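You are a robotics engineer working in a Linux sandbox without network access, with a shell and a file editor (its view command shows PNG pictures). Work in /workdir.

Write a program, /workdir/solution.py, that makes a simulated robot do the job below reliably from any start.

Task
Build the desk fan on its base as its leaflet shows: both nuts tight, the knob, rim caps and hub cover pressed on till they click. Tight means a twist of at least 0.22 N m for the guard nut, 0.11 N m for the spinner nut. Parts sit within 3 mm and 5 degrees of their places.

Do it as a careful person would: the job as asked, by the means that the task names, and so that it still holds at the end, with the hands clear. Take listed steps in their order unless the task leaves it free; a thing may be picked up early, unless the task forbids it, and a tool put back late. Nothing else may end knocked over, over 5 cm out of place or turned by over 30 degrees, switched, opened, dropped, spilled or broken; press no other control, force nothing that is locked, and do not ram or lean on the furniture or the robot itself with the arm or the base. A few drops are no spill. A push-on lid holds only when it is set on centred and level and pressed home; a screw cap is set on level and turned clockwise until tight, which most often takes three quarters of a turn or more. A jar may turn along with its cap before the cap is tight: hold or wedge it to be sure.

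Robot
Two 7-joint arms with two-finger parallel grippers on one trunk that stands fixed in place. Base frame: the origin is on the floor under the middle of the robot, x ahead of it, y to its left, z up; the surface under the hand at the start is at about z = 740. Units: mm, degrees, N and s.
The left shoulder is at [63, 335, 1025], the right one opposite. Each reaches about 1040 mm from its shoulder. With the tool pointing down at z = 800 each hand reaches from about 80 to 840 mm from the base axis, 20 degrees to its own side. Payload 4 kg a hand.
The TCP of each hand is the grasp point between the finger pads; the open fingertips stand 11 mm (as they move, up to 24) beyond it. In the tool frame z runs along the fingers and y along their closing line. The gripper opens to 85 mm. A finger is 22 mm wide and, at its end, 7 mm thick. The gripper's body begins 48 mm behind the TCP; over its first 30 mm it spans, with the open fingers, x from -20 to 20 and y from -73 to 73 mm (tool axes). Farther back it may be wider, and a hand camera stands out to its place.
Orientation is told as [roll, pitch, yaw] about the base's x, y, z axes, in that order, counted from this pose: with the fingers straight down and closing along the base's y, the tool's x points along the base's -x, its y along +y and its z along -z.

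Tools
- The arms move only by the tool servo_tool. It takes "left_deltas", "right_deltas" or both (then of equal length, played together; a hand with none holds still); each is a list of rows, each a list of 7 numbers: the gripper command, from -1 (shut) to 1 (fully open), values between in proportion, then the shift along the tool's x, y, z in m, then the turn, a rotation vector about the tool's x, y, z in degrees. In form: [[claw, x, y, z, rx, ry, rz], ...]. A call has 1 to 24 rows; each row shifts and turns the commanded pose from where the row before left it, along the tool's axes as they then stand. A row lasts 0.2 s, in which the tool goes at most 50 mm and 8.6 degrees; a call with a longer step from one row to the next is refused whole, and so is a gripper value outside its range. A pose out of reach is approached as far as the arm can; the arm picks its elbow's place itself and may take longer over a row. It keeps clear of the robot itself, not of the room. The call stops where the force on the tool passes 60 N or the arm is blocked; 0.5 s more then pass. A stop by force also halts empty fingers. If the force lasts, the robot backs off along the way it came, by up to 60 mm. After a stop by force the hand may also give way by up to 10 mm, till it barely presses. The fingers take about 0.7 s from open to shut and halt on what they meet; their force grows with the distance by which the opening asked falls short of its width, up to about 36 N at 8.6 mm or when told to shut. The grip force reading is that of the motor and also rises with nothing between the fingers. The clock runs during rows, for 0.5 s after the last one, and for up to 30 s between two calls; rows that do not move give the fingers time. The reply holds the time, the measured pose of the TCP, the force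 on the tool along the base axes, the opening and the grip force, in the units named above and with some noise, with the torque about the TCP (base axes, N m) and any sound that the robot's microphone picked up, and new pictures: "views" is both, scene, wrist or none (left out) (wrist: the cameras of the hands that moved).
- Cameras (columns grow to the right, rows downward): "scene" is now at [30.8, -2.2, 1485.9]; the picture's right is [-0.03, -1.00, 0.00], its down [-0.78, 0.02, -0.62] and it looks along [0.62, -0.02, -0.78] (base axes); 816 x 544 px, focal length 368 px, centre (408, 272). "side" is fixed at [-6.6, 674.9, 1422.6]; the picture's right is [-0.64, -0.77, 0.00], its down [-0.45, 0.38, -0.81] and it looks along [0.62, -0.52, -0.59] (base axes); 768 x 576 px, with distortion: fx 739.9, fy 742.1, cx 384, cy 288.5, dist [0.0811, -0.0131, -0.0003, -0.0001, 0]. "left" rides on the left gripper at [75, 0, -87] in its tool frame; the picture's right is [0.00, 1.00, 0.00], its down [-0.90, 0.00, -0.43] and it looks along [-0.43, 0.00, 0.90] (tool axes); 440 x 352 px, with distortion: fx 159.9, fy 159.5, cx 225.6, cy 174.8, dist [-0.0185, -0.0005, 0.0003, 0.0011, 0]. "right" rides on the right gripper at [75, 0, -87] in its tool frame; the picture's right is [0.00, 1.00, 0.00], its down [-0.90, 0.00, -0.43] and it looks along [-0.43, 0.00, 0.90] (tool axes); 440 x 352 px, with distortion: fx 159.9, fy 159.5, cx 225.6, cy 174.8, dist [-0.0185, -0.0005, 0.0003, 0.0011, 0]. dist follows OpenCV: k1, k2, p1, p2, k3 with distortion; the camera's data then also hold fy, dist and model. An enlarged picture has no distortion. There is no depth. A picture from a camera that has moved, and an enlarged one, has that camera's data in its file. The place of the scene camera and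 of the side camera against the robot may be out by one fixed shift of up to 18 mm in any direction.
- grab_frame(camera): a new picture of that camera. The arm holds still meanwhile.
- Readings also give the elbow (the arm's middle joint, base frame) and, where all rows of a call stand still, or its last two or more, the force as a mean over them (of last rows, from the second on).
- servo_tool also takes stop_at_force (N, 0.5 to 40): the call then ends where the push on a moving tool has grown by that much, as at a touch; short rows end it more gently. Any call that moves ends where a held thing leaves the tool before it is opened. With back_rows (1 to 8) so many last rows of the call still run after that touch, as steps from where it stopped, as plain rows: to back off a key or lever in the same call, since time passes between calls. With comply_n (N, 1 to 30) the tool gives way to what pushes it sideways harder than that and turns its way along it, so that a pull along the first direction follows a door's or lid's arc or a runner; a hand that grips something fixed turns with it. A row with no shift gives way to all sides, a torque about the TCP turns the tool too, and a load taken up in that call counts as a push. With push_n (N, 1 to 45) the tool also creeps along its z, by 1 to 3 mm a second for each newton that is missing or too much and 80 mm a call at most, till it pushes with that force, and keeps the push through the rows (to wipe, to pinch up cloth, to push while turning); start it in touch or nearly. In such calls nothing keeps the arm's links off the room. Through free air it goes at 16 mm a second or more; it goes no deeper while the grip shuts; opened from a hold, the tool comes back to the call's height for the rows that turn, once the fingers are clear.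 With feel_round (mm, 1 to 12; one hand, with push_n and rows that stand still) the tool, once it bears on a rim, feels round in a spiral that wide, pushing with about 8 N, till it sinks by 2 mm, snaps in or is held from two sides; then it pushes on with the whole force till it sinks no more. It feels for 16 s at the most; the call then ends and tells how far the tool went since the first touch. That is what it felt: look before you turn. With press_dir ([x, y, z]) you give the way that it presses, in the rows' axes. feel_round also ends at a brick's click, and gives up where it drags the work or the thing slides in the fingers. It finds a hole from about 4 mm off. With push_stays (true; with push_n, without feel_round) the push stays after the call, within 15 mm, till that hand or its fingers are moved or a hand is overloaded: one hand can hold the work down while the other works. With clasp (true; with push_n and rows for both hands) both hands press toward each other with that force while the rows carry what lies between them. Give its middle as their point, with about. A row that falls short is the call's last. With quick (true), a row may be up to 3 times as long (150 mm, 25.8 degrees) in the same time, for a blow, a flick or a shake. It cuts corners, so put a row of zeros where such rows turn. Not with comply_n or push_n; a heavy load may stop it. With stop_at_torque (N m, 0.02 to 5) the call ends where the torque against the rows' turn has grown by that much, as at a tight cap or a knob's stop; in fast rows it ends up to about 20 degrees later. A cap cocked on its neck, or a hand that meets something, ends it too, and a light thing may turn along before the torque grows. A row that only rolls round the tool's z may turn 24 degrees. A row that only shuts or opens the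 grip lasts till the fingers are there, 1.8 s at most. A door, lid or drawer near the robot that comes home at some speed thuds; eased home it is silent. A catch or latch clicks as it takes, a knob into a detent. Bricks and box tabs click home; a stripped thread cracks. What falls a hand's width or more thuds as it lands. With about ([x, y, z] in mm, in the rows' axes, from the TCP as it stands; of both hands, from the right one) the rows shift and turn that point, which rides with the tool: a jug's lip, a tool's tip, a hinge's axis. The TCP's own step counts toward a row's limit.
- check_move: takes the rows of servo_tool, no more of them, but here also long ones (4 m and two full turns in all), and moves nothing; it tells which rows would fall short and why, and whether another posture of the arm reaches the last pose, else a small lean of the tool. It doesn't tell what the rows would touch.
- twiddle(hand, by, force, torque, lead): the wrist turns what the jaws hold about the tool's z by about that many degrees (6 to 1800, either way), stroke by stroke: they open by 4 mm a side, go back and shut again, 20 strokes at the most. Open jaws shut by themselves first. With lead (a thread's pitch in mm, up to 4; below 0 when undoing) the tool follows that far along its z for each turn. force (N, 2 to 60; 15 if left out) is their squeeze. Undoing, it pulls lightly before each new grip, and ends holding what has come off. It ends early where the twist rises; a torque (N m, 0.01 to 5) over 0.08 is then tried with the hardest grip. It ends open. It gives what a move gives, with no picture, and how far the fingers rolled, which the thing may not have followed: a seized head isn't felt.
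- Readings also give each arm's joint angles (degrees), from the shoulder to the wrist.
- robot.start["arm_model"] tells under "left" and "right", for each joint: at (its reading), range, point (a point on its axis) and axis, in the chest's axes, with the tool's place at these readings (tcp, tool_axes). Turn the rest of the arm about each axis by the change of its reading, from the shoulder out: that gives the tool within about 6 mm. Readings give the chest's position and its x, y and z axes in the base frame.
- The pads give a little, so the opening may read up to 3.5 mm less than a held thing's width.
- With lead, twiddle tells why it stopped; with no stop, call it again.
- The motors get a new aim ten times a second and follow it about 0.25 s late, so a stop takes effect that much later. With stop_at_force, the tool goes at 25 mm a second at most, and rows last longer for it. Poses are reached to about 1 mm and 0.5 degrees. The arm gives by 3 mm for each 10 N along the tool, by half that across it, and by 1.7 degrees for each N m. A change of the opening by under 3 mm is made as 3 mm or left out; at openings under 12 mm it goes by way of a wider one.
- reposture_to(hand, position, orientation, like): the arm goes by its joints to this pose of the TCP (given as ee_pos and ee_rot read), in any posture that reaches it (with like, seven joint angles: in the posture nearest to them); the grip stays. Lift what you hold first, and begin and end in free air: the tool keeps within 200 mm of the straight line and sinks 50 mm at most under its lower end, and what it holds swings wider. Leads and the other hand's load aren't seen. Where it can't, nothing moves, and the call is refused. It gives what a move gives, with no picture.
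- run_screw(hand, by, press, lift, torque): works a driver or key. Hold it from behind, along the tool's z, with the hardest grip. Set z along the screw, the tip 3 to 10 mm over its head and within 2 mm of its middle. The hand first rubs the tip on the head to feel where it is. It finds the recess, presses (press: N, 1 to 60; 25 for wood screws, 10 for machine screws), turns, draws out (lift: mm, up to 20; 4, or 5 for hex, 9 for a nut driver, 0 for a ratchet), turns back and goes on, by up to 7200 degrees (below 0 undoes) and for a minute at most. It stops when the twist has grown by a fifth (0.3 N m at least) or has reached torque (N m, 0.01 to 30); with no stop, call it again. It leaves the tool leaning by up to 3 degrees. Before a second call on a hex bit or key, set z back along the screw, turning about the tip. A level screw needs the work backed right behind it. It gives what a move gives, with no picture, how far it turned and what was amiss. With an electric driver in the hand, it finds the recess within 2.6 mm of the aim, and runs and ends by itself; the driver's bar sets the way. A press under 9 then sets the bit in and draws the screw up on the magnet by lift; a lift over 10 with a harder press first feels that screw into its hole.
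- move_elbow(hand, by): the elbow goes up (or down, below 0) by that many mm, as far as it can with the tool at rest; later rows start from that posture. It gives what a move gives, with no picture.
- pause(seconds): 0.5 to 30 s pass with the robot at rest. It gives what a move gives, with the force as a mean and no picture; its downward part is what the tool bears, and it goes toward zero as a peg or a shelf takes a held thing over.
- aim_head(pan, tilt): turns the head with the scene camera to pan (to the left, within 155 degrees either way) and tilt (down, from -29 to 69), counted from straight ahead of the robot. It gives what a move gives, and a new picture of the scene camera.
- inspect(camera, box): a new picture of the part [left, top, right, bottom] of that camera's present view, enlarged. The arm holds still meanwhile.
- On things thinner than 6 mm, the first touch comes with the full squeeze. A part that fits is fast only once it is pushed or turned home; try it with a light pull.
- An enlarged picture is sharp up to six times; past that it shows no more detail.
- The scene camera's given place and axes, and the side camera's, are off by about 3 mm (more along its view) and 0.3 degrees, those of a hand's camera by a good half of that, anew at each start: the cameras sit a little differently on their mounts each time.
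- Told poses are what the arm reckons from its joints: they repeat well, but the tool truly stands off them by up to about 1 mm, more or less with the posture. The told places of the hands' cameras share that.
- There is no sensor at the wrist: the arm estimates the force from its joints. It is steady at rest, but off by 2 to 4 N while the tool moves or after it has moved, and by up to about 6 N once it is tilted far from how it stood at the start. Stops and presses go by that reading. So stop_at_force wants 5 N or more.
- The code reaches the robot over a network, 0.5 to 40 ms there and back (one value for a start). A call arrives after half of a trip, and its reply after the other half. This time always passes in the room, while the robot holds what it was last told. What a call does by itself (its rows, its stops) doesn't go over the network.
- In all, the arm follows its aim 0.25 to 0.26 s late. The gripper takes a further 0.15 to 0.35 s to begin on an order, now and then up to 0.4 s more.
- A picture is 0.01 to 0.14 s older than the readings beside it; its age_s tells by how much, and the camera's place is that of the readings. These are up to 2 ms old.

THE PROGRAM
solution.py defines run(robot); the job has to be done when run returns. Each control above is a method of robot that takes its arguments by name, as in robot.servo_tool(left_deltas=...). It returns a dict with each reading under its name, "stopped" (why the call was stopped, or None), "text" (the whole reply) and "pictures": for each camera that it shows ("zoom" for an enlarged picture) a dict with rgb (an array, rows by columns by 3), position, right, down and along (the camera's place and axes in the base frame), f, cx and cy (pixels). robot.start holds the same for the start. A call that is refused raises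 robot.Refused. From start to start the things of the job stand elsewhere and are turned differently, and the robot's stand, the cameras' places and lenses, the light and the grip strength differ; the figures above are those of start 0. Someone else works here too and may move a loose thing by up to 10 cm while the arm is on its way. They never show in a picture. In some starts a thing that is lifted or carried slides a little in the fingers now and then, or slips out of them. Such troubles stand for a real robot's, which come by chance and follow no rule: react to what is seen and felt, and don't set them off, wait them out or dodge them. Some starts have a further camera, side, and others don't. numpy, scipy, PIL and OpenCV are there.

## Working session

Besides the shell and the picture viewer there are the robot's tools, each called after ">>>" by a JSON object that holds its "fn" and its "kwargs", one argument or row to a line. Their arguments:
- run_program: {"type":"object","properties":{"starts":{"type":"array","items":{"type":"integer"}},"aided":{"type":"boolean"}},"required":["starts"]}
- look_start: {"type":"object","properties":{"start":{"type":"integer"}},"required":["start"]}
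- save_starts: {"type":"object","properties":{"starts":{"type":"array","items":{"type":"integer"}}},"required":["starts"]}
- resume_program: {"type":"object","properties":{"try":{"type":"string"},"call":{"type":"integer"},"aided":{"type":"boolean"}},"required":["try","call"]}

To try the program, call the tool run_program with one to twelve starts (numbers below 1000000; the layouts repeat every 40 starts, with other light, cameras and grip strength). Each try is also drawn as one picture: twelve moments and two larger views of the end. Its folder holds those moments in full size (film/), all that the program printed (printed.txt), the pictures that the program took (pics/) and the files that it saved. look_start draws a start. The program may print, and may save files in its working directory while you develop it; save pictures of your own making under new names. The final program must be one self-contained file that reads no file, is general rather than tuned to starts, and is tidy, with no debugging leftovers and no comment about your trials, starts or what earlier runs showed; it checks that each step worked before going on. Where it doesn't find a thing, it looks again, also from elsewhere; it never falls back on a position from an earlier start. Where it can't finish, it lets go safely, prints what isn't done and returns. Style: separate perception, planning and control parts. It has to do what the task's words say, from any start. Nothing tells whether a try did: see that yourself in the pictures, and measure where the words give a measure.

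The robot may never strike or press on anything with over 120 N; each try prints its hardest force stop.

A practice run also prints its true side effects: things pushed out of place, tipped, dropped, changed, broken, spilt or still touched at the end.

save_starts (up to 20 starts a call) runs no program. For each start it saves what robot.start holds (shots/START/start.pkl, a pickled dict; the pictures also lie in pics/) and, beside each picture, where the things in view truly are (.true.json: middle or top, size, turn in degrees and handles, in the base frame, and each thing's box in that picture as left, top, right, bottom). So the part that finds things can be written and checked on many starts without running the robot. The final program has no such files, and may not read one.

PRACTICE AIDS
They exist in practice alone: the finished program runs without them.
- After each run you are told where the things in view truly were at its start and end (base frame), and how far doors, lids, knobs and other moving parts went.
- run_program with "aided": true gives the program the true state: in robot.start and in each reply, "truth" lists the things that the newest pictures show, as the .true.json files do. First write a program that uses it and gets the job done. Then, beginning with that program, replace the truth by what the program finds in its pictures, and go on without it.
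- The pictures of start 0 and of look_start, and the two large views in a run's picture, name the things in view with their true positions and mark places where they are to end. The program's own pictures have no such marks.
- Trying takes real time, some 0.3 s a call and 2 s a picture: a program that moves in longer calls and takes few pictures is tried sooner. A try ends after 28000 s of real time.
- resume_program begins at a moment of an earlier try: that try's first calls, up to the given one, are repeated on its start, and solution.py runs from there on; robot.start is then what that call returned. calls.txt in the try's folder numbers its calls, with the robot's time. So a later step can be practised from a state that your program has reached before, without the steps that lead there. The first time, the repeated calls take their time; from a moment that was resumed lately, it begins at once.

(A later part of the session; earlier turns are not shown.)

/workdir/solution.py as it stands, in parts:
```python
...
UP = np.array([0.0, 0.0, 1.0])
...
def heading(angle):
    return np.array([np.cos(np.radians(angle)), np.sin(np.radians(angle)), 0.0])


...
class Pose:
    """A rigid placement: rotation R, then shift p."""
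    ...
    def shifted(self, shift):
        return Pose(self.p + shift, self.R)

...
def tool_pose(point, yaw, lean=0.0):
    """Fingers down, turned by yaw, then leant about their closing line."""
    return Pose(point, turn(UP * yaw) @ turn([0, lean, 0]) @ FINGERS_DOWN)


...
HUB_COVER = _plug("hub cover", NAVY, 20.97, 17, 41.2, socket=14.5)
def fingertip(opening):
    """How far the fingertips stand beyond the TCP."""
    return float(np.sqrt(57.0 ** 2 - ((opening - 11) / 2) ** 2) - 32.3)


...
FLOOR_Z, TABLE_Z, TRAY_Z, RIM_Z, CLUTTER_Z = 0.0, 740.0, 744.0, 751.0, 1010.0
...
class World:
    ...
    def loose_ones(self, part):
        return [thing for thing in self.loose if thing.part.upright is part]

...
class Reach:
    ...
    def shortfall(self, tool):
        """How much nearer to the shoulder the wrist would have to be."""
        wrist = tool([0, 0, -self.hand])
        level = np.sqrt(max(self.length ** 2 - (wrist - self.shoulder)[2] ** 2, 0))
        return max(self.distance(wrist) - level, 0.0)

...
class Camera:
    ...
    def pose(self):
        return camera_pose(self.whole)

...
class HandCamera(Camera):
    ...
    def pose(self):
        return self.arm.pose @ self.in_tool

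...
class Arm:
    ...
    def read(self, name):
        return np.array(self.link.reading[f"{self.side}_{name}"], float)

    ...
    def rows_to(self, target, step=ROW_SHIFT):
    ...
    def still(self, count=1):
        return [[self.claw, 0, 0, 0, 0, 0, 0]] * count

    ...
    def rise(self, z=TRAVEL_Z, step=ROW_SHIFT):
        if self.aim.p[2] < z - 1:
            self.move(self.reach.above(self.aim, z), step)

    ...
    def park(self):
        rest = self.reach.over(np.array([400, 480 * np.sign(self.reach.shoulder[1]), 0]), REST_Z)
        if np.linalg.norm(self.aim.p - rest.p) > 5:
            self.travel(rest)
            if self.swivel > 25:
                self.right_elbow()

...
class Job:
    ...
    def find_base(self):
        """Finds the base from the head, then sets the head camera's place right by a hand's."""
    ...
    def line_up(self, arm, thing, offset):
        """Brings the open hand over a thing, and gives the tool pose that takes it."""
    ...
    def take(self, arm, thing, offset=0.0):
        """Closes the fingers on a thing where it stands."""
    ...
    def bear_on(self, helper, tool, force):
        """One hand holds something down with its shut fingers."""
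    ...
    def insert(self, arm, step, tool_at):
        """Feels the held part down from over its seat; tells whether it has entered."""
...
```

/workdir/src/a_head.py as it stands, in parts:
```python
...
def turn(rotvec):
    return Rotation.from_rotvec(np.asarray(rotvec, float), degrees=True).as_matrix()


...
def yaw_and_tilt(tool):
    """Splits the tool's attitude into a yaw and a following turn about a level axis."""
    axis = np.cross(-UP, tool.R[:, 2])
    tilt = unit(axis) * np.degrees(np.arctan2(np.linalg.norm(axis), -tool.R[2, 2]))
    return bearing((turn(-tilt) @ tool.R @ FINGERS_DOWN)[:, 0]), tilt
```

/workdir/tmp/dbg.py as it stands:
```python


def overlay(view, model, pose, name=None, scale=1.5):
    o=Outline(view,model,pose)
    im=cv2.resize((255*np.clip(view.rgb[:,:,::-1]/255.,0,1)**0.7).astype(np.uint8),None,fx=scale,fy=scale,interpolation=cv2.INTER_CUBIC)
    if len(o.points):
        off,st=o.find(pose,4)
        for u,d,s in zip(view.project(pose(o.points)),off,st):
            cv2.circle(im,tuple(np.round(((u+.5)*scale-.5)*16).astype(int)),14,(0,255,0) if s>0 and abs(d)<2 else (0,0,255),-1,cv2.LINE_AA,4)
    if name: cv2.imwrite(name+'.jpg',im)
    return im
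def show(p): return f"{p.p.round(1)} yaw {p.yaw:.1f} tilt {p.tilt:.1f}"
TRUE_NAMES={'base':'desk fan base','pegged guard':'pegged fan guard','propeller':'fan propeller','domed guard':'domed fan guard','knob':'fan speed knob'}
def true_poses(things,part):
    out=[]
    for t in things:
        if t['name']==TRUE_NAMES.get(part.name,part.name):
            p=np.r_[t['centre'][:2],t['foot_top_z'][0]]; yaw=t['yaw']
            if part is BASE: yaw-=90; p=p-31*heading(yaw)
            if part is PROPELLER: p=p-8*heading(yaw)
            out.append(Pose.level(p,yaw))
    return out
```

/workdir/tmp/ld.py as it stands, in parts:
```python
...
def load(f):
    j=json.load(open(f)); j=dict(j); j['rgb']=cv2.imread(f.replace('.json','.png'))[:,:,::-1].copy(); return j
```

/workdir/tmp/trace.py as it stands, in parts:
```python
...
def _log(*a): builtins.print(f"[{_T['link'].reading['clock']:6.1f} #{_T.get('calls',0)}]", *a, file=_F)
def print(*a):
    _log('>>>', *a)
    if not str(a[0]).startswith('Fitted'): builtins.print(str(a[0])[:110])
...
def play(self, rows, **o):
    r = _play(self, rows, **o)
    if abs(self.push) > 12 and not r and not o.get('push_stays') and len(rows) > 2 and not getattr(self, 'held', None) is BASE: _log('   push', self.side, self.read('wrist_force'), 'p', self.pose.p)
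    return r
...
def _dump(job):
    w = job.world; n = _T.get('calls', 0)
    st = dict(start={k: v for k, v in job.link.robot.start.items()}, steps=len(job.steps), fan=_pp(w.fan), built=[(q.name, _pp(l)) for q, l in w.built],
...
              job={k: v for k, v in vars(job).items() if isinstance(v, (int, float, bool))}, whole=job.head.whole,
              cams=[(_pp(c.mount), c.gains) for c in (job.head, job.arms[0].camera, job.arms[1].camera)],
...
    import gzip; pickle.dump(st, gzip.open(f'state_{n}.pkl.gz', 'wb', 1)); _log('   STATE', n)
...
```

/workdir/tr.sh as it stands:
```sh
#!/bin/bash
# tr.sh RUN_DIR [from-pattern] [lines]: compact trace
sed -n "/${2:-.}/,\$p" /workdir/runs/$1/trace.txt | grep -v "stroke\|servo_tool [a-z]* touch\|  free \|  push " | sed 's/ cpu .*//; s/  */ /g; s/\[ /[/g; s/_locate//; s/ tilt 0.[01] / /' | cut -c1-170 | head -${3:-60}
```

```bash
cd /workdir; cat src/z_job.py
```

```text
# ============================================================================
# The job
# ============================================================================

ATTEMPTS = 8
TABLE_CORNERS = np.array([(x, y, TABLE_Z) for x in (250, 880) for y in (-620, 620)])
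SPOTTING_ORDER = (REAR_GUARD, DOME, PROPELLER, HUB_COVER, GUARD_NUT, KNOB, SPINNER, RIM_CAP)
SEARCH_STATIONS = np.array([(420, 400), (660, 400), (660, 130), (420, 130),
                            (420, -130), (660, -130), (660, -400), (420, -400)])
PRESS_DEPTHS = range(8, 42, 3)
HARDEST_PRESS = 50.0
STEADYING_PUSH, TRAY_PUSH = 15.0, 25.0


class Job:

    def __init__(self, robot):
        self.link = Link(robot)
        self.arms = [Arm(self.link, side) for side in ("left", "right")]
        self.head = HeadCamera(self.link, "scene")
        self.world = World()
        self.steps, self.pan, self.surveyed = list(LEAFLET), 0, False
        self.clicks_before, self.presses = 0, 0

    def other(self, arm):
        return self.arms[arm is self.arms[0]]

    def nearest_arm(self, point):
        """The nearer arm, unless the point is too close under its shoulder."""
        return min(self.arms, key=lambda arm: (arm.reach.distance(point) < CRAMPED,
                                               arm.reach.distance(point)))

    # ---- Looking round

    def overview(self):
        for arm in self.arms:
            arm.park()
        self.head.aim(self.pan, 53)
        picture = self.head.look(TABLE_CORNERS).picture
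        self.head.gains = colour_gains(self.head.view(picture),
                                       plan_points(TABLE_Z)[70:290:4, 70:-70:4].reshape(-1, 3))
        return self.head.view(picture)

    def missing(self, part):
        """How many of a part are still to be fitted, but are not known to lie anywhere."""
        return sum(step.part is part for step in self.steps) - len(self.world.loose_ones(part))

    def pending(self):
        """The next part, as it would stand on its seat."""
        return [(step.part, self.world.seat(step, step.rest)) for step in self.steps[:1]]

    def fan_model(self):
        """The fan so far. Its next part hides some of it: in the fingers, or maybe on its seat."""
        world = self.world
        held = [(arm.held, arm.pose @ arm.grasp) for arm in self.arms if arm.held]
        maybe = [(part, world.fan.inverse() @ pose) for part, pose in self.pending() if not held]
        return Model(world.built, held, maybe)

    def known(self):
        """What may hide a loose part, or be mistaken for one."""
        return self.world.parts() + [seated for seated in self.pending() if seated[0].radius < 30]

    def spot_loose(self, view):
        """Takes stock of the parts that are still to be fitted."""
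        world = self.world
        spotter, world.loose = Spotter(view, world.table), []
        for part in SPOTTING_ORDER:
            mirages = [thing.pose.p for thing in world.mirages if thing.part.upright is part]
            spots = spotter.spot(part, self.known(), self.missing(part), mirages)
            world.loose += [Thing(part, spot) for spot in spots]

    def survey(self):
        view = self.overview()
        table = Table(view)
        if table.covers(self.world.table):
            self.world.table = table
        try:
            self.find_fan(self.head)
        except Trouble:
            self.watch_fan(self.nearest_arm(self.world.fan.p))
        self.spot_loose(view)

    def look_for(self, arm, part):
        """One more of a part in the view of a hand's camera: on the table, or on other things."""
        world, view = self.world, arm.camera.look()
        for relief in (None, world.relief()):
            others = [thing.pose.p for thing in world.loose_ones(part)]
            for spot in Spotter(view, world.table, relief).spot(part, self.known(), 3, others):
                close = arm.camera.look(part.bounds(spot, 22))
                stance, pose, support = locate_loose(close, part, spot, world.parts())
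                if support > ENOUGH:
                    return Thing(stance, pose)
        return None

    def search(self, part):
        """Looks for one more of a part with the hands' cameras: round the fan, then all over."""
        tour = [(self.world.fan.p, roll) for roll in (0, 110, -110)]
        for station, roll in tour + [(np.r_[spot, TABLE_Z], 0) for spot in SEARCH_STATIONS]:
            arm = self.nearest_arm(station)
            self.other(arm).park()
            arm.set_opening(85)
            arm.travel(arm.reach.over(station, TRAVEL_Z + 30, roll))
            thing = self.look_for(arm, part)
            if thing:
                return self.world.loose.append(thing)

    def find_fan(self, camera):
        """Measures the fan where it stood, else within a hand's breadth of there."""
        world = self.world
        for reach, turned in ((10, 4), (130, 40)):
            view = camera.look(world.fan_bounds(reach))
            pose, support = locate(view, self.fan_model(), world.fan, reach, turns_of(BASE, turned))
            if support > ENOUGH:
                world.fan = pose
                return view
        raise Trouble("the fan is not in sight")

    def watch_fan(self, arm):
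        self.other(arm).park()
        arm.travel(arm.reach.over(self.world.fan.p, TRAVEL_Z))
        return self.find_fan(arm.camera)

    # ---- Getting ready

    def find_base(self):
        """Finds the base from the head, then sets the head camera's place right by a hand's."""
        world, head = self.world, self.head
        view = self.overview()
        world.table = Table(view)
        for spot in Spotter(view, world.table).spot(BASE, [], 2):
            close = head.look(BASE.bounds(spot))
            world.fan, support = locate_base(close, spot)
            if support > ENOUGH:
                break
        else:
            self.pan = 15 if self.pan <= 0 else -15
            raise Trouble("the base is not in sight")
        from_head, _ = fit_pose([close], Model.of(BASE), world.fan, (30, 30, 30, 0.3, 0.3, 4))

        arm = self.nearest_arm(world.fan.p)
        arm.travel(arm.reach.over(world.fan.p, TRAVEL_Z, 90))
        self.balance_colours(arm)
        seen = arm.camera.look(BASE.bounds(world.fan, 30))
        world.fan, support = locate(seen, Model.of(BASE), world.fan, 32, turns_of(BASE, 4))
        if support < ENOUGH:
            raise Trouble("the base is not where the head camera saw it")
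        head.mount = head.mount.shifted((world.fan.p - from_head.p) @ close.told.R)
        view = head.view(view.picture)
        world.table = Table(view)
        self.spot_loose(view)
        self.surveyed = True

    def balance_colours(self, arm):
        bare = plan_points(TABLE_Z)[grown(self.world.table.bare, -20)]
        near = np.linalg.norm(bare - arm.pose.p, axis=1) < 550
        arm.camera.gains = colour_gains(arm.camera.look(), bare[near][::4])

    def draw_base_near(self):
        """Carries the base just clear of the table to where both hands can work on it."""
        world = self.world
        shift = plan_base_shift(world, [arm.reach for arm in self.arms])
        if not shift.any():
            return
        arm, base = self.nearest_arm(world.fan.p), Thing(BASE, world.fan)
        goal = world.fan.p + shift
        self.take(arm, base)
        arm.play(arm.rows_to(arm.aim.shifted(UP * 9), 3))    # stretched out, the arm sags under it
        arm.move(arm.aim.shifted(goal - base.pose.p), 10)
        arm.feel(arm.aim.shifted(-UP * 10), step=2)
        world.fan = Pose.level(goal, base.pose.yaw)
        arm.let_go(BASE)
        arm.rise(step=GENTLY)

    def calibrate(self, arm):
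        """Finds how a hand's camera sits, from views of the base from both sides."""
        world, views, places = self.world, [], []
        self.other(arm).park()
        for roll, back in ((90, 0), (-90, 0), (-90, 45)):
            arm.travel(arm.reach.over(world.fan.p, 945, roll) @ Pose((back, 0, 0)))
            if not views:
                self.balance_colours(arm)
            views.append(self.find_fan(arm.camera))
            views.append(arm.camera.look(world.fan(
                [heading(a) * 45 + UP * z for a in range(0, 360, 30) for z in (100, 150)])))
            places.append(world.fan.p)
        if np.ptp(places, axis=0).max() > 10:
            raise Trouble("the base has moved between two pictures")
        arm.camera.mount, world.fan = fit_mount(views, Model.of(BASE), world.fan)

    # ---- Taking a part

    def look_down(self, arm, thing, grip, height):
        """Hovers over a grip and measures the thing there, and the stance that it has."""
        part = thing.part
        arm.set_opening(part.width + FINGER_ROOM)
        arm.travel(arm.reach.above(grip, height))
        view = arm.camera.look(part.bounds(thing.pose, 22))
        if part is BASE:
            pose, support = locate(view, Model.of(part), thing.pose, 18, turns_of(part, 4))
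        else:
            part, pose, support = locate_loose(view, part, thing.pose, self.world.parts(but=thing))
        if support < ENOUGH:
            self.world.mirages.append(thing)
            raise Trouble(f"the {part.name} is not where it was")
        thing.part, thing.pose = part, pose

    def line_up(self, arm, thing, offset):
        """Brings the open hand over a thing, and gives the tool pose that takes it."""
        self.look_down(arm, thing, plan_grip(self.world, arm.reach, thing, offset), TRAVEL_Z)
        for _ in range(3):
            part, pose = thing.part, thing.pose
            grip = plan_grip(self.world, arm.reach, thing, offset)
            self.look_down(arm, thing, grip, max(HOVER_Z, pose.p[2] + part.height + 48))
            period = 360 if part.fallen else part.period
            turned = wrap(thing.pose.yaw - pose.yaw, period) if period else 0.0
            if thing.part is part and abs(turned) < 20:
                return Pose.level(thing.pose.p, turned) @ grip.shifted(-pose.p)
        raise Trouble(f"it is not clear how the {thing.part.name} lies")

    def take(self, arm, thing, offset=0.0):
        """Closes the fingers on a thing where it stands."""
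        grip, part = self.line_up(arm, thing, offset), thing.part
        arm.move(arm.reach.above(grip, arm.aim.p[2]))
        spare = min(8, part.height - 4 - part.tips)
        low_enough = max(thing.pose.p[2] + part.tips + spare + fingertip(part.width),
                         grip.p[2] + 1.5)
        if arm.lower(grip, (TOUCH, TOUCH + 3), low_enough):
            arm.move(arm.aim.shifted(UP * 1.0))
        if arm.pose.p[2] > low_enough + 1.5:
            raise Trouble(f"the fingers met something on their way to the {part.name}")
        arm.grip(0)
        if not arm.holds(part):
            raise Trouble(f"the fingers did not get the {part.name}")
        arm.held, arm.grasp = part, expected_grasp(arm.pose, thing)

    def set_down(self, arm):
        """Sets what a hand holds on a clear spot of the table, and lets go."""
        arm.rise(step=GENTLY)
        tool, thing = plan_setting_down(self.world, arm.reach, arm.held, arm.grasp, arm.pose.p)
        arm.travel(tool.shifted(UP * 40))
        arm.lower(tool.shifted(-UP * 6), (TOUCH, TOUCH + 3), tool.p[2] + 10)
        arm.let_go(arm.held)
        self.world.loose.append(thing)
        arm.move(arm.aim.shifted(UP * 45), GENTLY)
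        return thing

    def bear_on(self, helper, tool, force):
        """One hand holds something down with its shut fingers."""
        helper.set_opening(0)
        helper.travel(tool.shifted(UP * 30))
        helper.lower(tool.shifted(-UP * 4), (6, 9), tool.p[2] + 14, step=2)
        if not -4 < helper.pose.p[2] - tool.p[2] < 16:
            raise Trouble("what is to be held down is not felt")
        helper.bear_down(force)

    def fetch(self, arm, thing, step):
        """Lifts a loose part. One that has fallen over or may lie askew is first stood level."""
        world, helper = self.world, self.other(arm)
        for _ in range(6):
            helper.park()
            if world.is_wedged(thing):
                self.bear_on(helper, plan_tray_hold(world, helper.reach, thing), TRAY_PUSH)
            self.take(arm, thing, plan_offset(world, arm.reach, step))
            world.loose.remove(thing)
            self.clicks_before, self.presses = self.link.clicks, 0
            arm.rise(max(HOVER_Z, arm.aim.p[2] + 60), GENTLY)
            helper.park()
            if world.stands_level(thing):
                return
            thing = self.set_down(arm)
        raise Trouble(f"the {step.part.name} does not stand level")

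    # ---- Fitting a part

    def check_grasp(self, arm):
        """Measures how the held part sits in the fingers; tells whether it is seen there."""
        expected = arm.pose @ arm.grasp
        view = arm.camera.look(arm.held.bounds(expected, 14))
        pose, support = locate_held(view, arm.held, expected, self.world.fan_parts())
        if support > ENOUGH:
            arm.grasp = arm.pose.inverse() @ pose
        return support > ENOUGH

    def check_seat(self, arm, step):
        """Measures the fan from close by a step's seat."""
        world = self.world
        view = arm.camera.look(step.part.bounds(world.seat(step, step.rest - 12), 40))
        pose, support = locate(view, self.fan_model(), world.fan, 5, spread=SLIDING)
        if support > ENOUGH:
            world.fan = pose
        else:
            self.find_fan(arm.camera)

    def insert(self, arm, step, tool_at):
        """Feels the held part down from over its seat; tells whether it has entered."""
        def foot():
            return (arm.pose @ arm.grasp).p[2] - TABLE_Z

        def lower(forces):
            goal = arm.aim.shifted(UP * (tool_at(step.rest - 3).p[2] - arm.aim.p[2]))
            arm.lower(goal, forces, tool_at(step.rest + 1.8).p[2], step=2.5)

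        lower((6, 9))
        if foot() > step.sunk and step.part.radius < 30:
            self.check_grasp(arm)
        if step.sunk < foot() < step.mouth + 3:
            arm.feel_round()
            lower((6,))
        return arm.holds(step.part) and (foot() < step.sunk or arm.is_caught())

    def put_on(self, arm, step):
        """Lowers the held part onto its seat and lets it go there."""
        world, part = self.world, step.part
        turned, _ = plan_placing(world, arm.reach, part, arm.grasp, world.seat(step, step.rest))

        def tool_at(height):
            return world.seat(step, height) @ turned @ arm.grasp.inverse()

        for _ in range(2):
            arm.travel(plan_lookout(arm.reach, part, arm.grasp, tool_at(step.rest), arm.aim.p))
            self.find_fan(arm.camera)
            if part.radius < 30:
                arm.travel(tool_at(step.mouth + 22))
            if not self.check_grasp(arm):
                raise Trouble(f"the {part.name} is not seen in the fingers")
            if part.radius < 30:
                self.check_seat(arm, step)
            arm.travel(tool_at(step.mouth + 6))
            if self.insert(arm, step, tool_at):
                arm.let_go(part)
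                arm.rise(TABLE_Z + step.mouth + part.height + 45, GENTLY)
                return
            arm.rise(step=GENTLY)
        raise Trouble(f"the {part.name} does not go onto its seat")

    def on_seat(self, arm, step):
        """The pose of a step's part if it is on its seat. A guard askew there counts as loose."""
        world, part = self.world, step.part
        if step.clicks and self.clicked():
            return world.seat(step, step.home)
        yaw, seat = yaw_and_tilt(arm.aim)[0], world.seat(step, step.rest).p
        if part.radius > 30:
            arm.travel(arm.reach.over(seat, TRAVEL_Z, yaw=yaw))
            view = self.find_fan(arm.camera)
        else:
            arm.travel(arm.reach.over(seat, seat[2] + part.height + 65, yaw=yaw))
            self.check_seat(arm, step)
            view = arm.camera.look(part.bounds(world.seat(step, step.rest), 20))
        low, high = (world.seat(step, height) for height in
                     (step.home, step.sunk if step.clicks else step.rest))
        pose, support = locate_seated(view, part, low, high, world.fan_parts())
        if (support > SURELY and np.linalg.norm((pose.p - low.p)[:2]) < 3 and pose.tilt < 2.5
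                and low.p[2] - 3 < pose.p[2] < high.p[2] + 3):
            return pose
        if support > ENOUGH and part.period:
            world.loose = [thing for thing in world.loose if thing.part is not part]
            world.loose.append(Thing(part, pose))
        return None

    def press(self, arm, step):
        """Presses on a part with shut fingers, harder and harder till it clicks."""
        world = self.world
        top = world.seat(step, step.rest).p + UP * (step.part.height + fingertip(0))
        highest = top[2] + step.sunk - step.rest + 1
        arm.set_opening(0)
        arm.travel(tool_pose(top + UP * 12, yaw_and_tilt(arm.aim)[0]))
        arm.lower(arm.aim.shifted(-UP * 18), (6, 9), top[2] + 3, step=2)
        touch, clicks = arm.pose, self.link.clicks
        if not top[2] - 4 < touch.p[2] < highest:
            raise Trouble(f"the {step.part.name} is not felt on its seat")
        way = plan_press_way(world, arm.reach, step)
        for depth in PRESS_DEPTHS:
            stopped = arm.play(arm.rows_to(touch.shifted(way * depth), 2.5) + arm.still(2))
            if stopped or self.link.clicks > clicks or arm.push > HARDEST_PRESS:
                break
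        arm.play(arm.rows_to(touch.shifted(UP * 2), 4))
        arm.rise(top[2] + 30, GENTLY)

    def steady(self, helper):
        """One hand bears down on the base's plate, so that it does not turn with a nut."""
        self.watch_fan(helper)
        self.bear_on(helper, plan_steadying(self.world, helper.reach), STEADYING_PUSH)

    def screw(self, arm, step, nut):
        """Runs a nut down its thread in long strokes, then tightens it."""
        part = step.part
        tool = tool_pose(nut.p + UP * (part.tips + fingertip(part.width)), arm.stroke_yaw())
        arm.set_opening(part.width + FINGER_ROOM)
        arm.move(Pose(arm.aim.p, tool.R))
        arm.move(Pose([*tool.p[:2], arm.aim.p[2]], tool.R))
        arm.lower(tool, (TOUCH, TOUCH + 3), tool.p[2] + 2)
        if arm.pose.p[2] > tool.p[2] + 2:
            raise Trouble(f"the fingers do not get round the {part.name}")
        to_go = min(nut.p[2] - TABLE_Z, step.rest) - step.home
        for stroke in range(int(max(to_go - 0.3, 0) / STROKE_FEED)):
            arm.stroke(part.width, STROKE_FEED + (stroke == 0))
        stops = 0
        for _ in range(5):
            if stops < 2:
                stops += arm.twiddle(90 if stops else 540, step.torque)
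        arm.let_go(part)
        arm.rise(arm.aim.p[2] + 45, GENTLY)
        if stops < 2:
            raise Trouble(f"the {part.name} does not come tight")

    def clicked(self):
        return self.link.clicks > self.clicks_before

    def press_home(self, arm, step):
        """Makes sure of a push fit: it clicks, or else stays put under the hardest press twice."""
        if not self.clicked():
            self.press(arm, step)
            self.presses += 1
        if not self.clicked() and self.presses < 2:
            raise Trouble(f"the {step.part.name} does not click")

    def loose_part(self, part, again):
        world = self.world
        if again and self.missing(part):
            self.search(part)
        if not world.loose_ones(part):
            raise Trouble(f"no {part.name} is in sight")
        return min(world.loose_ones(part), key=lambda t: np.linalg.norm(t.pose.p - world.fan.p))

    def fit(self, step, again):
        """One step of the leaflet. Once tried before, its part may be on its seat already."""
        world, part = self.world, step.part
        arm, pose = self.nearest_arm(world.seat(step, 0).p), None
        if again:
            view = self.watch_fan(arm)
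            world.fan, _ = locate_turned(view, self.fan_model(), world.fan)
            pose = self.on_seat(arm, step)
        if pose is None:
            thing = self.loose_part(part, again)
            arm = self.nearest_arm(thing.pose.p)
            self.fetch(arm, thing, step)
            self.put_on(arm, step)
        if step.clicks:
            self.press_home(arm, step)
        if step.torque:
            self.steady(self.other(arm))
        pose = self.on_seat(arm, step)
        if pose and step.torque:
            self.screw(arm, step, pose)
            pose = self.on_seat(arm, step)
            arm.park()
            if pose and pose.p[2] > TABLE_Z + step.home + 3:
                raise Trouble(f"the {part.name} is stuck above its seat")
        if pose is None:
            raise Trouble(f"the {part.name} is not on its seat")
        seat = Pose.level(np.r_[pose.p[:2], TABLE_Z + step.home], pose.yaw)
        world.built.append((part, world.fan.inverse() @ seat))

    # ---- The whole

    def release(self, arm):
        """Opens the fingers, unless they hold a part that can be put down elsewhere."""
        if arm.held is BASE:
            if arm.is_gripping:
                arm.feel(arm.aim.shifted(-UP * 10), step=2)
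            base = arm.pose @ arm.grasp
            self.world.fan = Pose.level([*base.p[:2], TABLE_Z], base.yaw)
        elif arm.held and arm.is_gripping:
            return
        arm.held = None
        if arm.is_gripping:
            arm.set_opening(arm.opening + FINGER_ROOM)
        arm.play(arm.still())

    def free_hands(self):
        """Puts down what the hands hold, and takes them clear of everything."""
        for arm in sorted(self.arms, key=lambda arm: arm.lean):
            self.release(arm)
            arm.rise(step=GENTLY)
            if not arm.held:
                arm.park()
        for arm in self.arms:
            if arm.held:
                self.set_down(arm)
                arm.park()

    def persist(self, action):
        """Tries something several times, with a new look round after each trouble."""
        for attempt in range(ATTEMPTS):
            try:
                if attempt:
                    self.free_hands()
                    if self.surveyed:
                        self.survey()
                return action(attempt > 0)
            except Trouble as trouble:
                print(f"Trouble: {trouble}.")
        raise Trouble("giving up")

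    def build(self):
        self.persist(lambda again: self.find_base())
        self.persist(lambda again: self.draw_base_near())
        for arm in reversed(self.arms):
            self.persist(lambda again: self.calibrate(arm))
        while self.steps:
            self.clicks_before, self.presses = self.link.clicks, 0
            self.persist(lambda again: self.fit(self.steps[0], again))
            print(f"Fitted the {self.steps.pop(0).part.name}.")


def run(robot):
    job = Job(robot)
    try:
        job.build()
    except Trouble:
        print("Not done: " + ", ".join(step.part.name for step in job.steps) + ".")
    for _ in range(3):
        try:
            return job.free_hands()
        except Trouble as trouble:
            print(f"Trouble in taking the hands clear: {trouble}.")
```

```bash
cd /workdir; ./tr.sh 035_start14 "bear_on" 70; ls runs/035_start14 runs/035_start14/film; cat tmp/trace.py
```

```text
[51.3 #26] bear_on left 
[63.7 #29] lowered left touch True at [0. -0.1 9.5] F [0.1 -0.3 1.9] foot 
[65.8 #30] take right hub cover 
[68.4 #32] o006_loose_hub_cover [462.8 -312.4 744. ] yaw 3.9 s 0.90 moved [0.8 1.6 -0. ] err [-1.2 1.6 -1. ]
[72.0 #34] o007_loose_hub_cover [462.8 -312.7 744. ] yaw 7.4 s 0.95 moved [-0. -0.3 -0. ] err [-1.2 1.3 -1. ]
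[77.3 #36] lowered right touch False at [-0.6 0. 0. ] F [2.2 1. 1.6] foot 
[79.0 #37] gripped [463. -312.4 770.1] [-0.1 0. 133.9] w 41.6 wrist -55 grasp [0.1 0. 26.1]
[82.9 #40] (move repeated) right [462.8 -312.7 840. ] [0.6 0.7 0.3] [-2. 29. -7. 111. 6. 40. -54.]
[85.8 #42] (move repeated) left [630.1 -234.1 985. ] [-0.2 0.1 -1.4] [41. 49. -9. 53. 10. 43. -5.]
[90.9 #44] (move repeated) left [400. 480. 1090.] [0. -0.7 -0.4] [-14. 8. 12. 90. -2. 82. 3.]
[90.9 #44] set_down right
[95.2 #46] (move repeated) right [463.1 -312.4 985. ] [0.2 0. 1. ] [-4. 16. -8. 99. 2. 64. -51.]
[98.1 #48] (move repeated) right [399.9 -320. 985. ] [0.8 -1. 0. ] [-11. 9. -14. 109. 3. 62. -5.]
[103.7 #51] (move repeated) right [399.9 -320. 806.1] [-0.3 0.4 -1. ] [-7. 29. -11. 125. 11. 28. -12.]
[107.4 #53] lowered right touch True at [0.4 -1.1 18.3] F [0.9 -2. 1.8] foot [400.7 -320.2 12.3]
[112.4 #56] (move repeated) right [400.3 -321.1 823.4] [-0.6 0.9 -0.1] [-10. 26. -14. 125. 9. 29. -10.]
[112.4 #56] set down as hub cover [400. -320. 740.] [-1.6 0.8 179.6] [-10. 26. -14. 125. 9. 29. -10.]
[112.4 #56] take right hub cover 
[114.0 #58] o008_loose_hub_cover [393.3 -339.4 740. ] yaw 177.6 s 0.24 moved [-6.7 -19.4 0. ] err [-18.7 -5.4 -49. ] TRUETILT 21
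[114.0 #58] >>> the hub cover is not where it was
[114.0 #58] STATE 58
[114.0 #58] free_hands
runs/035_start14:
calls.txt
film
film.png
o001_locate_base_base.jpg
o001_locate_base_base.pkl
o002_locate_base.jpg
o002_locate_base.pkl
o003_locate_base.jpg
o003_locate_base.pkl
o004_locate_base.jpg
o004_locate_base.pkl
o005_locate_base.jpg
o005_locate_base.pkl
o006_locate_loose_hub_cover.jpg
o006_locate_loose_hub_cover.pkl
o007_locate_loose_hub_cover.jpg
o007_locate_loose_hub_cover.pkl
o008_locate_loose_hub_cover.jpg
o008_locate_loose_hub_cover.pkl
pics
printed.txt
solution.py
state_58.pkl.gz
trace.txt

runs/035_start14/film:
00_0s.png
01_14s.png
02_26s.png
03_33s.png
04_46s.png
05_60s.png
06_72s.png
07_83s.png
08_95s.png
09_102s.png
10_114s.png
11_119s.png


# ---------------- development trace (never part of the final file)
import os, time, traceback, pickle
np.set_printoptions(suppress=True, precision=1, linewidth=200)
_T = dict(link=None, n=0)
import builtins
_F = open('trace.txt', 'w', buffering=1)
def _log(*a): builtins.print(f"[{_T['link'].reading['clock']:6.1f} #{_T.get('calls',0)}]", *a, file=_F)
def print(*a):
    _log('>>>', *a)
    if not str(a[0]).startswith('Fitted'): builtins.print(str(a[0])[:110])
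def _nm(q): return q.name + ('' if not q.fallen else ' lying' if q is q.upright.lying else ' inverted')
_PARTS = {_nm(r): r for q in (BASE, *SPOTTING_ORDER) for r in (q, q.lying, q.inverted) if r}
def _truth(part, pose):
    tp = true_poses(_T['link'].reading.get('truth') or [], part)
    if not tp: return ''
    t = min(tp, key=lambda t: np.linalg.norm(t.p - pose.p))
    tilt = [u['tilt'] for u in _T['link'].reading['truth'] if u['name'] == TRUE_NAMES.get(part.name, part.name) and np.linalg.norm(np.array(u['centre'][:2]) - t.p[:2]) < 40]
    return f"err {(pose.p - t.p)}" + (f" TRUETILT {tilt[0]}" if tilt and tilt[0] else '') + (f" yaw {wrap(pose.yaw - t.yaw, part.period):.1f}" if part.period else '')
_call = Link.call
def call(self, tool, **kw):
    _T['link'] = self; _T['calls'] = _T.get('calls', 0) + 1
    r = _call(self, tool, **kw)
    side = 'left' if 'left_deltas' in kw or kw.get('hand') == 'left' else 'right'
    if r.get('stopped') or r.get('heard') or tool == 'twiddle':
        _log('  ', tool, side, 'touch' if 'as much as was asked' in str(r.get('stopped')) else str(r.get('stopped'))[:90], r.get('heard') or '', '| p', np.array(r[side + '_ee_pos']), 'F', np.array(r[side + '_wrist_force']), 'w', r[side + '_gripper_width'], *([r.get('fingers rolled'), r.get('strokes')] if tool == 'twiddle' else []))
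    return r
Link.call = call
def _wrap_fit(name):
    f = globals()[name]
    def g(view, what, *a, **k):
        depth = _T.get('depth', 0); _T['depth'] = depth + 1; t0 = time.process_time()
        res = f(view, what, *a, **k); pose, s = res[-2:]
        if name == 'locate_loose': what = res[0]
        _T['depth'] = depth
        if depth == 0:
            model = what if isinstance(what, Model) else Model.of(BASE) if name == 'locate_base' else Model.of(what, a[-1])
            start = what if name == 'locate_base' else a[0]
            part = model.members[0][0]; _T['n'] += 1; tag = f"o{_T['n']:03d}_{name}_{_nm(part).replace(' ', '_')}"
            _log('  ', tag, show(pose), f"s {s:.2f} moved {pose.p - start.p}", _truth(part, pose), f"cpu {time.process_time() - t0:.1f}")
            overlay(view, model, pose, tag, 1.0)
            if name == 'locate_held':
                fp, fs = fit_pose([view], model, pose, FREE); _log('      free', fp.p - pose.p, f"tilt {fp.tilt:.1f} s {fs:.2f}")
            pickle.dump(dict(name=name, picture=view.picture, pose=(view.pose.p, view.pose.R), gains=view.rgb.sum((0, 1)) / view.picture['rgb'].sum((0, 1)), start=(start.p, start.R), fit=(pose.p, pose.R), support=s,
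                members=[(_nm(q), l.p, l.R) for q, l in model.members], maybe=[(_nm(q), l.p, l.R) for q, l in model.maybe], near=[(_nm(q), l.p, l.R) for q, l in model.near], hand=[(h.p, h.R) for _, h in view.screens], truth=_T['link'].reading.get('truth'),
                widths=[_T['link'].reading[k + '_gripper_width'] for k in ('left', 'right')], tools=[_T['link'].reading[k + '_ee_pos'] for k in ('left', 'right')]) | dict(picture={k: v for k, v in view.picture.items() if k != 'rgb'}, png=cv2.imencode('.jpg', view.picture['rgb'], [cv2.IMWRITE_JPEG_QUALITY, 96])[1]), open(tag + '.pkl', 'wb'))
        return res
    globals()[name] = g
for _n in ('locate', 'locate_loose', 'locate_base', 'locate_held', 'locate_seated', 'locate_turned'): _wrap_fit(_n)
def _wrap_method(cls, name, after=None):
    f = getattr(cls, name)
    def g(self, *a, **k):
        if _T['link'] and not after: _log(name, *[getattr(x, 'side', None) or getattr(getattr(x, 'part', None), 'name', '') for x in a])
        r = f(self, *a, **k)
        if after: after(self, r, *a, **k)
        return r
    setattr(cls, name, g)
for _n in ('find_base', 'draw_base_near', 'calibrate', 'take', 'bear_on', 'set_down', 'put_on', 'press', 'steady', 'screw', 'free_hands', 'survey'): _wrap_method(Job, _n)
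_wrap_method(Job, 'calibrate', lambda s, r, arm: _log('   mount', arm.camera.mount.p, rotvec_of(arm.camera.mount.R).round(2).tolist(), show(s.world.fan), _truth(BASE, s.world.fan), 'gains', arm.camera.gains.round(2).tolist()))
_wrap_method(Job, 'find_base', lambda s, r: _log('   head mount', s.head.mount.p))
_wrap_method(Job, 'spot_loose', lambda s, r, v: _log('   loose', [(t.part.name, t.pose.p[:2].round().tolist()) for t in s.world.loose]))
_wrap_method(Job, 'take', lambda s, r, arm, th, *a: _log('   gripped', arm.pose.p, arm.read('ee_rot'), 'w', arm.opening, 'wrist', round(arm.wrist), 'grasp', arm.grasp.p))
_wrap_method(Arm, 'lower', lambda s, r, t, *a, **k: _log('   lowered', s.side, 'touch', r, 'at', s.pose.p - t.p, 'F', s.read('wrist_force'), 'foot', (s.pose @ s.grasp).p - UP * TABLE_Z if s.held else ''))
_wrap_method(Arm, 'stroke', lambda s, r, *a: _log('   stroke', s.pose.p, 'wrist', round(s.wrist), 'F', s.read('wrist_force'), 'helperF', np.array(s.link.reading[('right' if s.side == 'left' else 'left') + '_wrist_force'])))
_play = Arm.play
def play(self, rows, **o):
    r = _play(self, rows, **o)
    if abs(self.push) > 12 and not r and not o.get('push_stays') and len(rows) > 2 and not getattr(self, 'held', None) is BASE: _log('   push', self.side, self.read('wrist_force'), 'p', self.pose.p)
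    return r
Arm.play = play
_move = Arm.move
def move(self, target, *a):
    n = _T.get('calls', 0); rows = len(self.rows_to(target, *a)) + 1
    try: _move(self, target, *a)
    except Trouble:
        _log('   MOVE FAILED', self.side, target.p, self.pose.p - target.p, self.read('joint angles').round(), 'w', self.opening); raise
    if _T['calls'] - n > (rows + 23) // 24: _log('   (move repeated)', self.side, target.p, self.pose.p - target.p, self.read('joint angles').round())
Arm.move = move

_wrap_method(Arm, 'right_elbow', lambda s, r: _log('   right_elbow', s.side, s.pose.p, s.read('joint angles').round()))
_wrap_method(Arm, 'feel_round', lambda s, r: _log('   FELT ROUND', s.side, 'foot', (s.pose @ s.grasp).p - UP * TABLE_Z, s.read('wrist_force'), [l[:200] for l in s.link.reading['text'].splitlines() if not l.startswith(('left', 'right', 'chest', 'head', 'clock'))]))
_wrap_method(Job, 'search')
_wrap_method(Job, 'look_for', lambda s, r, *a: _log('   look_for', r and (_nm(r.part), r.pose.p)))
_wrap_method(Arm, 'is_caught', lambda s, r: _log('   IS_CAUGHT', r))
_wrap_method(Job, 'set_down', lambda s, r, arm: _log('   set down as', _nm(r.part), r.pose.p, arm.read('ee_rot'), arm.read('joint angles').round()))
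def _true_loose(s, r, v):
    _log('   true ', [(t['name'][:9], t['centre'], t['tilt']) for t in s.link.reading.get('truth') or [] if t['name'] in [TRUE_NAMES.get(st.part.name, st.part.name) for st in s.steps[:1]]])
_wrap_method(Job, 'spot_loose', _true_loose)

# ---- state dumps, for resuming
def _pp(p): return None if p is None else (p.p, p.R)
def _dump(job):
    w = job.world; n = _T.get('calls', 0)
    st = dict(start={k: v for k, v in job.link.robot.start.items()}, steps=len(job.steps), fan=_pp(w.fan), built=[(q.name, _pp(l)) for q, l in w.built],
              loose=[(_nm(t.part), _pp(t.pose)) for t in w.loose], table=w.table and dict(vars(w.table)), clicks=job.link.clicks,
              job={k: v for k, v in vars(job).items() if isinstance(v, (int, float, bool))}, whole=job.head.whole,
              cams=[(_pp(c.mount), c.gains) for c in (job.head, job.arms[0].camera, job.arms[1].camera)],
              arms=[(_pp(a.aim), a.claw, a.held and _nm(a.held), _pp(a.grasp)) for a in job.arms])
    import gzip; pickle.dump(st, gzip.open(f'state_{n}.pkl.gz', 'wb', 1)); _log('   STATE', n)
_free = Job.free_hands
def _free_hands(self):
    _dump(self); return _free(self)
Job.free_hands = _free_hands
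_fit = Job.fit
def _fit_step(self, step, again):
    if not again: _dump(self)
    return _fit(self, step, again)
Job.fit = _fit_step
class _Shim:
    def __init__(s, robot, start): s._r, s.start = robot, start
    def __getattr__(s, k): return getattr(s._r, k)
def resumed_job(robot, folder, n):
    import gzip; st = pickle.load(gzip.open(f'/workdir/runs/{folder}/state_{n}.pkl.gz', 'rb'))
    parts = _PARTS; P = lambda t: None if t is None else Pose(*t)
    job = Job(_Shim(robot, st['start'])); w = job.world
    job.link.reading.update(robot.start); job.link.clicks = st['clicks']; _T['link'] = job.link; _T['calls'] = n
    job.steps = job.steps[len(job.steps) - st['steps']:]; vars(job).update(st['job']); job.head.whole = st['whole']
    w.fan = P(st['fan']); w.built = [(parts[q], P(l)) for q, l in st['built']]; w.loose = [Thing(parts[q], P(l)) for q, l in st['loose']]
    if st['table']: w.table = Table.__new__(Table); vars(w.table).update(st['table'])
    for c, (m, g) in zip((job.head, job.arms[0].camera, job.arms[1].camera), st['cams']): c.mount, c.gains = P(m), g
    for a, (aim, claw, held, grasp) in zip(job.arms, st['arms']): a.aim, a.claw, a.held, a.grasp = P(aim), claw, parts.get(held), P(grasp)
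    return job
```

View /workdir/runs/035_start14/film.png

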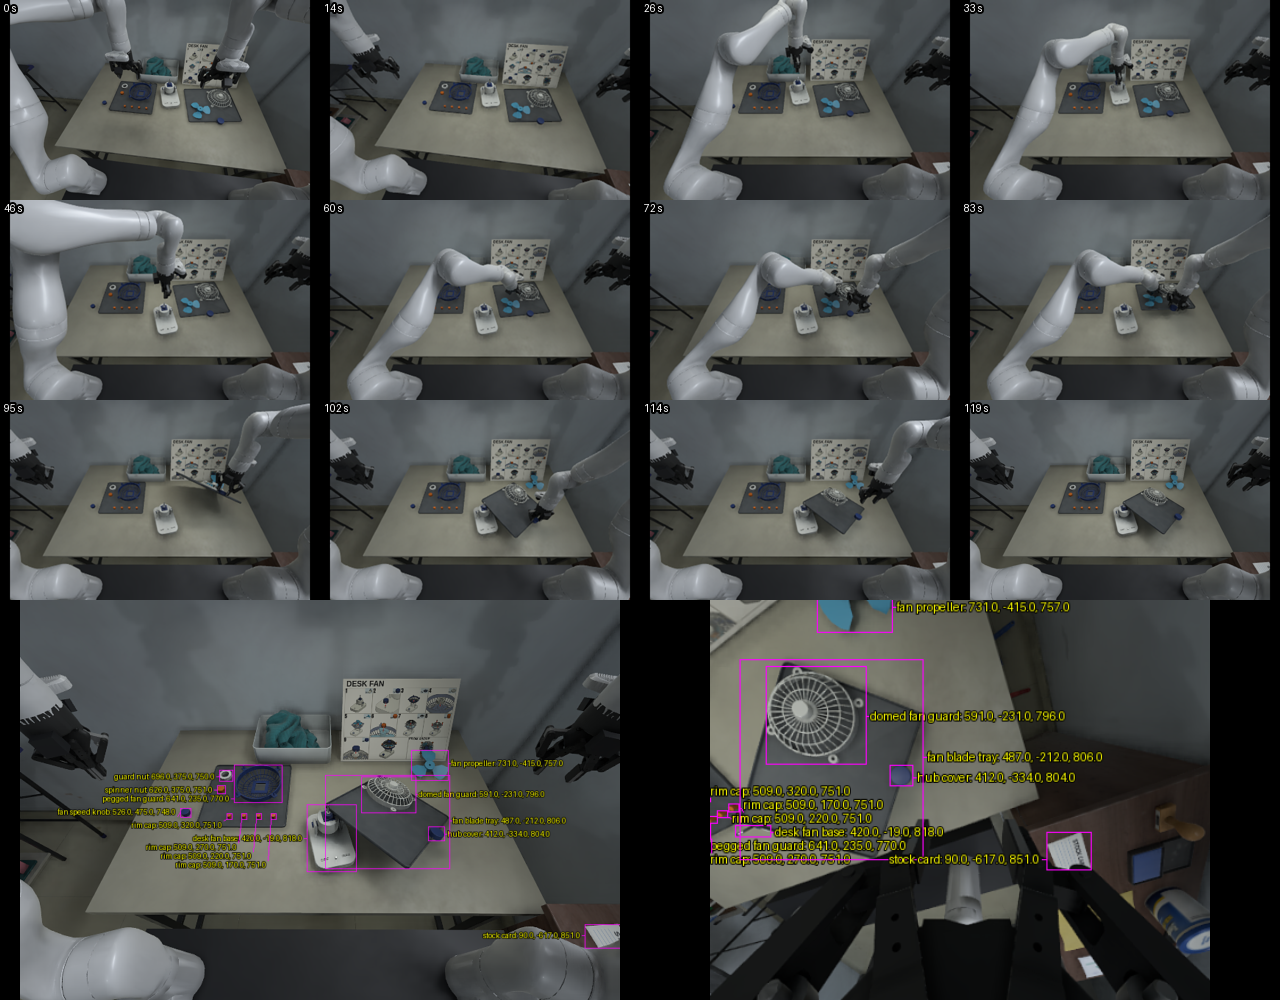

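```bash
cd /workdir; sed -n 24,60p runs/035_start14/calls.txt | cut -c1-220; sed -n '/bear_on/,/set_down/p' runs/035_start14/trace.txt | cut -c1-200; python3 - <<'E'
import json,glob
for f in glob.glob('shots/14/**/*scene*.true.json',recursive=True):
    for t in json.load(open(f)) if isinstance(json.load(open(f)),list) else json.load(open(f)).get('things',[]): print({k:v for k,v in t.items() if k!='box'})
E
```

```text
24 47.9 s servo_tool
25 47.9 s inspect
26 51.3 s servo_tool
27 55.8 s servo_tool
28 59.8 s servo_tool
29 63.7 s servo_tool
30 65.8 s servo_tool
31 68.4 s servo_tool
32 68.4 s inspect
33 72.0 s servo_tool
34 72.0 s inspect
35 73.2 s servo_tool
36 77.3 s servo_tool
37 79.0 s servo_tool
38 81.0 s servo_tool
39 82.0 s servo_tool
40 82.9 s servo_tool
41 84.8 s servo_tool
42 85.8 s servo_tool
43 89.9 s servo_tool
44 90.9 s servo_tool
45 94.2 s servo_tool
46 95.2 s servo_tool
47 97.2 s servo_tool
48 98.1 s servo_tool
49 101.8 s servo_tool
50 102.8 s servo_tool
51 103.7 s servo_tool
52 106.3 s servo_tool
53 107.4 s servo_tool
54 109.1 s servo_tool
55 111.4 s servo_tool
56 112.4 s servo_tool
57 114.0 s servo_tool
58 114.0 s inspect
59 115.3 s servo_tool
60 116.0 s servo_tool
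[  51.3 #26] bear_on left  
[  63.7 #29]    servo_tool left touch  | p [ 630.1 -234.2  769.5] F [ 0.1 -0.3  1.9] w 0.0
[  63.7 #29]    lowered left touch True at [ 0.  -0.1  9.5] F [ 0.1 -0.3  1.9] foot 
[  65.8 #30] take right hub cover 
[  68.4 #32]    o006_locate_loose_hub_cover [ 462.8 -312.4  744. ] yaw 3.9 tilt 0.0 s 0.90 moved [ 0.8  1.6 -0. ] err [-1.2  1.6 -1. ] cpu 0.2
[  72.0 #34]    o007_locate_loose_hub_cover [ 462.8 -312.7  744. ] yaw 7.4 tilt 0.0 s 0.95 moved [-0.  -0.3 -0. ] err [-1.2  1.3 -1. ] cpu 0.2
[  77.3 #36]    lowered right touch False at [-0.6  0.   0. ] F [2.2 1.  1.6] foot 
[  79.0 #37]    gripped [ 463.  -312.4  770.1] [ -0.1   0.  133.9] w 41.6 wrist -55 grasp [ 0.1  0.  26.1]
[  81.0 #38]    push right [  6.7   1.4 -14. ] p [ 463.  -313.6  833.1]
[  82.9 #40]    (move repeated) right [ 462.8 -312.7  840. ] [0.6 0.7 0.3] [ -2.  29.  -7. 111.   6.  40. -54.]
[  85.8 #42]    (move repeated) left [ 630.1 -234.1  985. ] [-0.2  0.1 -1.4] [41. 49. -9. 53. 10. 43. -5.]
[  90.9 #44]    (move repeated) left [ 400.  480. 1090.] [ 0.  -0.7 -0.4] [-14.   8.  12.  90.  -2.  82.   3.]
[  90.9 #44] set_down right
{'name': 'desk fan base', 'centre': [630.0, 20.0, 818.0], 'size': [124.0, 194.0, 157.0], 'yaw': -77.0, 'tilt': 0, 'foot_top_z': [740.0, 897.0]}
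{'name': 'pegged fan guard', 'centre': [641.0, 235.0, 770.0], 'size': [162.0, 162.0, 52.0], 'yaw': -90.0, 'tilt': 0, 'foot_top_z': [744.0, 796.0]}
{'name': 'fan propeller', 'centre': [536.0, -199.0, 757.0], 'size': [125.0, 133.0, 26.0], 'yaw': -83.0, 'tilt': 0, 'foot_top_z': [744.0, 770.0]}
{'name': 'domed fan guard', 'centre': [652.0, -335.0, 767.0], 'size': [162.0, 162.0, 47.0], 'yaw': -83.0, 'tilt': 0, 'foot_top_z': [744.0, 791.0]}
{'name': 'guard nut', 'centre': [696.0, 375.0, 750.0], 'size': [46.0, 46.0, 13.0], 'yaw': -90.0, 'tilt': 0, 'foot_top_z': [744.0, 757.0]}
{'name': 'spinner nut', 'centre': [626.0, 375.0, 751.0], 'size': [26.0, 26.0, 15.0], 'yaw': -90.0, 'tilt': 0, 'foot_top_z': [744.0, 759.0]}
{'name': 'rim cap', 'centre': [509.0, 320.0, 751.0], 'size': [15.0, 15.0, 15.0], 'yaw': -90.0, 'tilt': 0, 'foot_top_z': [744.0, 759.0]}
{'name': 'rim cap', 'centre': [509.0, 270.0, 751.0], 'size': [15.0, 15.0, 15.0], 'yaw': -90.0, 'tilt': 0, 'foot_top_z': [744.0, 759.0]}
{'name': 'rim cap', 'centre': [509.0, 220.0, 751.0], 'size': [15.0, 15.0, 15.0], 'yaw': -90.0, 'tilt': 0, 'foot_top_z': [744.0, 759.0]}
{'name': 'rim cap', 'centre': [509.0, 170.0, 751.0], 'size': [15.0, 15.0, 15.0], 'yaw': -90.0, 'tilt': 0, 'foot_top_z': [744.0, 759.0]}
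{'name': 'hub cover', 'centre': [464.0, -314.0, 753.0], 'size': [42.0, 42.0, 17.0], 'yaw': 7.0, 'tilt': 0, 'foot_top_z': [745.0, 762.0]}
{'name': 'fan speed knob', 'centre': [526.0, 475.0, 748.0], 'size': [28.0, 28.0, 16.0], 'yaw': -107.0, 'tilt': 0, 'foot_top_z': [740.0, 756.0]}
{'name': 'fan nuts tray', 'centre': [611.0, 275.0, 745.0], 'size': [300.0, 285.0, 11.0], 'yaw': -90.0, 'tilt': 0, 'foot_top_z': [740.0, 751.0]}
{'name': 'fan blade tray', 'centre': [601.0, -269.0, 745.0], 'size': [340.0, 285.0, 11.0], 'yaw': -83.0, 'tilt': 0, 'foot_top_z': [740.0, 751.0]}
```

```bash
cd /workdir; cp -r src bak/src_035; cat mk.sh; cat > tmp/e36.py <<'E'

def run(robot):
    job = Job(robot); link, world = job.link, job.world
    job.find_base()
    thing = world.loose_ones(HUB_COVER)[0]; arm, helper = job.arms[1], job.arms[0]
    helper.park()
    grip = job.line_up(arm, thing, 0.0)
    arm.rise()
    c = thing.pose.p
    spot = np.r_[(c + heading(97) * 62 + heading(7) * 16)[:2], TRAY_Z]
    tool = tool_pose(spot, 90, 35) @ Pose((0, 0, -fingertip(0)))
    _log('tool', tool.p, tool.R[:, 2], helper.reach.shortfall(tool))
    _dump(job)
    arm.park()
    job.bear_on(helper, tool, 45)
    _log('helper', helper.pose.p, helper.read('wrist_force'))
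    _dump(job)
    def cover(): return [(t['name'][:9], t['centre'], t['tilt'], t['yaw']) for t in link.reading.get('truth') or [] if t['name'] in ('hub cover', 'fan blade tray')]
    job.take(arm, thing)
    _dump(job)
    start = arm.aim
    for dz in range(2, 21, 2):
        arm.play(arm.rows_to(start.shifted(UP * dz), 2) + arm.still(6), views='scene')
        _log(dz, arm.pose.p, arm.read('wrist_force'), 'helper', helper.pose.p, helper.read('wrist_force'), arm.opening, cover())
E
./mk.sh tmp/trace.py tmp/e36.py; python3 - <<'E'
import sys; sys.path.insert(0,'/workdir')
from solution import *
for yaw in (90,-90):
  for lean in (35,-35):
    t=tool_pose([0,0,0],yaw,lean); print(yaw,lean,t.R[:,2].round(2),t.R[:,0].round(2))
E
rm -f trace.txt
```

```text
#!/bin/bash
# mk.sh [extra files]: concatenates the sources into solution.py; with extra files also the debug helpers
cd /workdir; if [ -n "$1" ]; then cat src/[a-z]_*.py tmp/dbg.py "$@" > solution.py; else cat src/[a-z]_*.py > solution.py; fi
python3 -m py_compile solution.pyTraceback (most recent call last):
  File "<stdin>", line 5, in <module>
  File "/workdir/solution.py", line 2140, in print
    _log('>>>', *a)
    ~~~~^^^^^^^^^^^
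  File "/workdir/solution.py", line 2138, in _log
    def _log(*a): builtins.print(f"[{_T['link'].reading['clock']:6.1f} #{_T.get('calls',0)}]", *a, file=_F)
                                     ^^^^^^^^^^^^^^^^^^
AttributeError: 'NoneType' object has no attribute 'reading'
```

```bash
cd /workdir; sed -i 's|tool = tool_pose(spot, 90, 35) @ Pose((0, 0, -fingertip(0)))|tool = tool_pose(spot, 110, 40) @ Pose((0, 0, -fingertip(0)), turn(UP * ROLL))|' tmp/e36.py; echo "ROLL = 90" >> tmp/e36.py; cat src/[a-z]_*.py > /tmp/s0.py; cd /tmp; python3 - <<'E'
from s0 import *
for roll in (90,-90):
    t=tool_pose([0,0,0],110,40)@Pose((0,0,-fingertip(0)),turn(UP*roll)); print(roll,t.R[:,2].round(2),t.R[:,0].round(2), yaw_and_tilt(t)[0])
E
```

```text
90 [ 0.22 -0.6  -0.77] [-0.94 -0.34  0.  ] 20.000000000000007
-90 [ 0.22 -0.6  -0.77] [0.94 0.34 0.  ] -160.00000000000003
```

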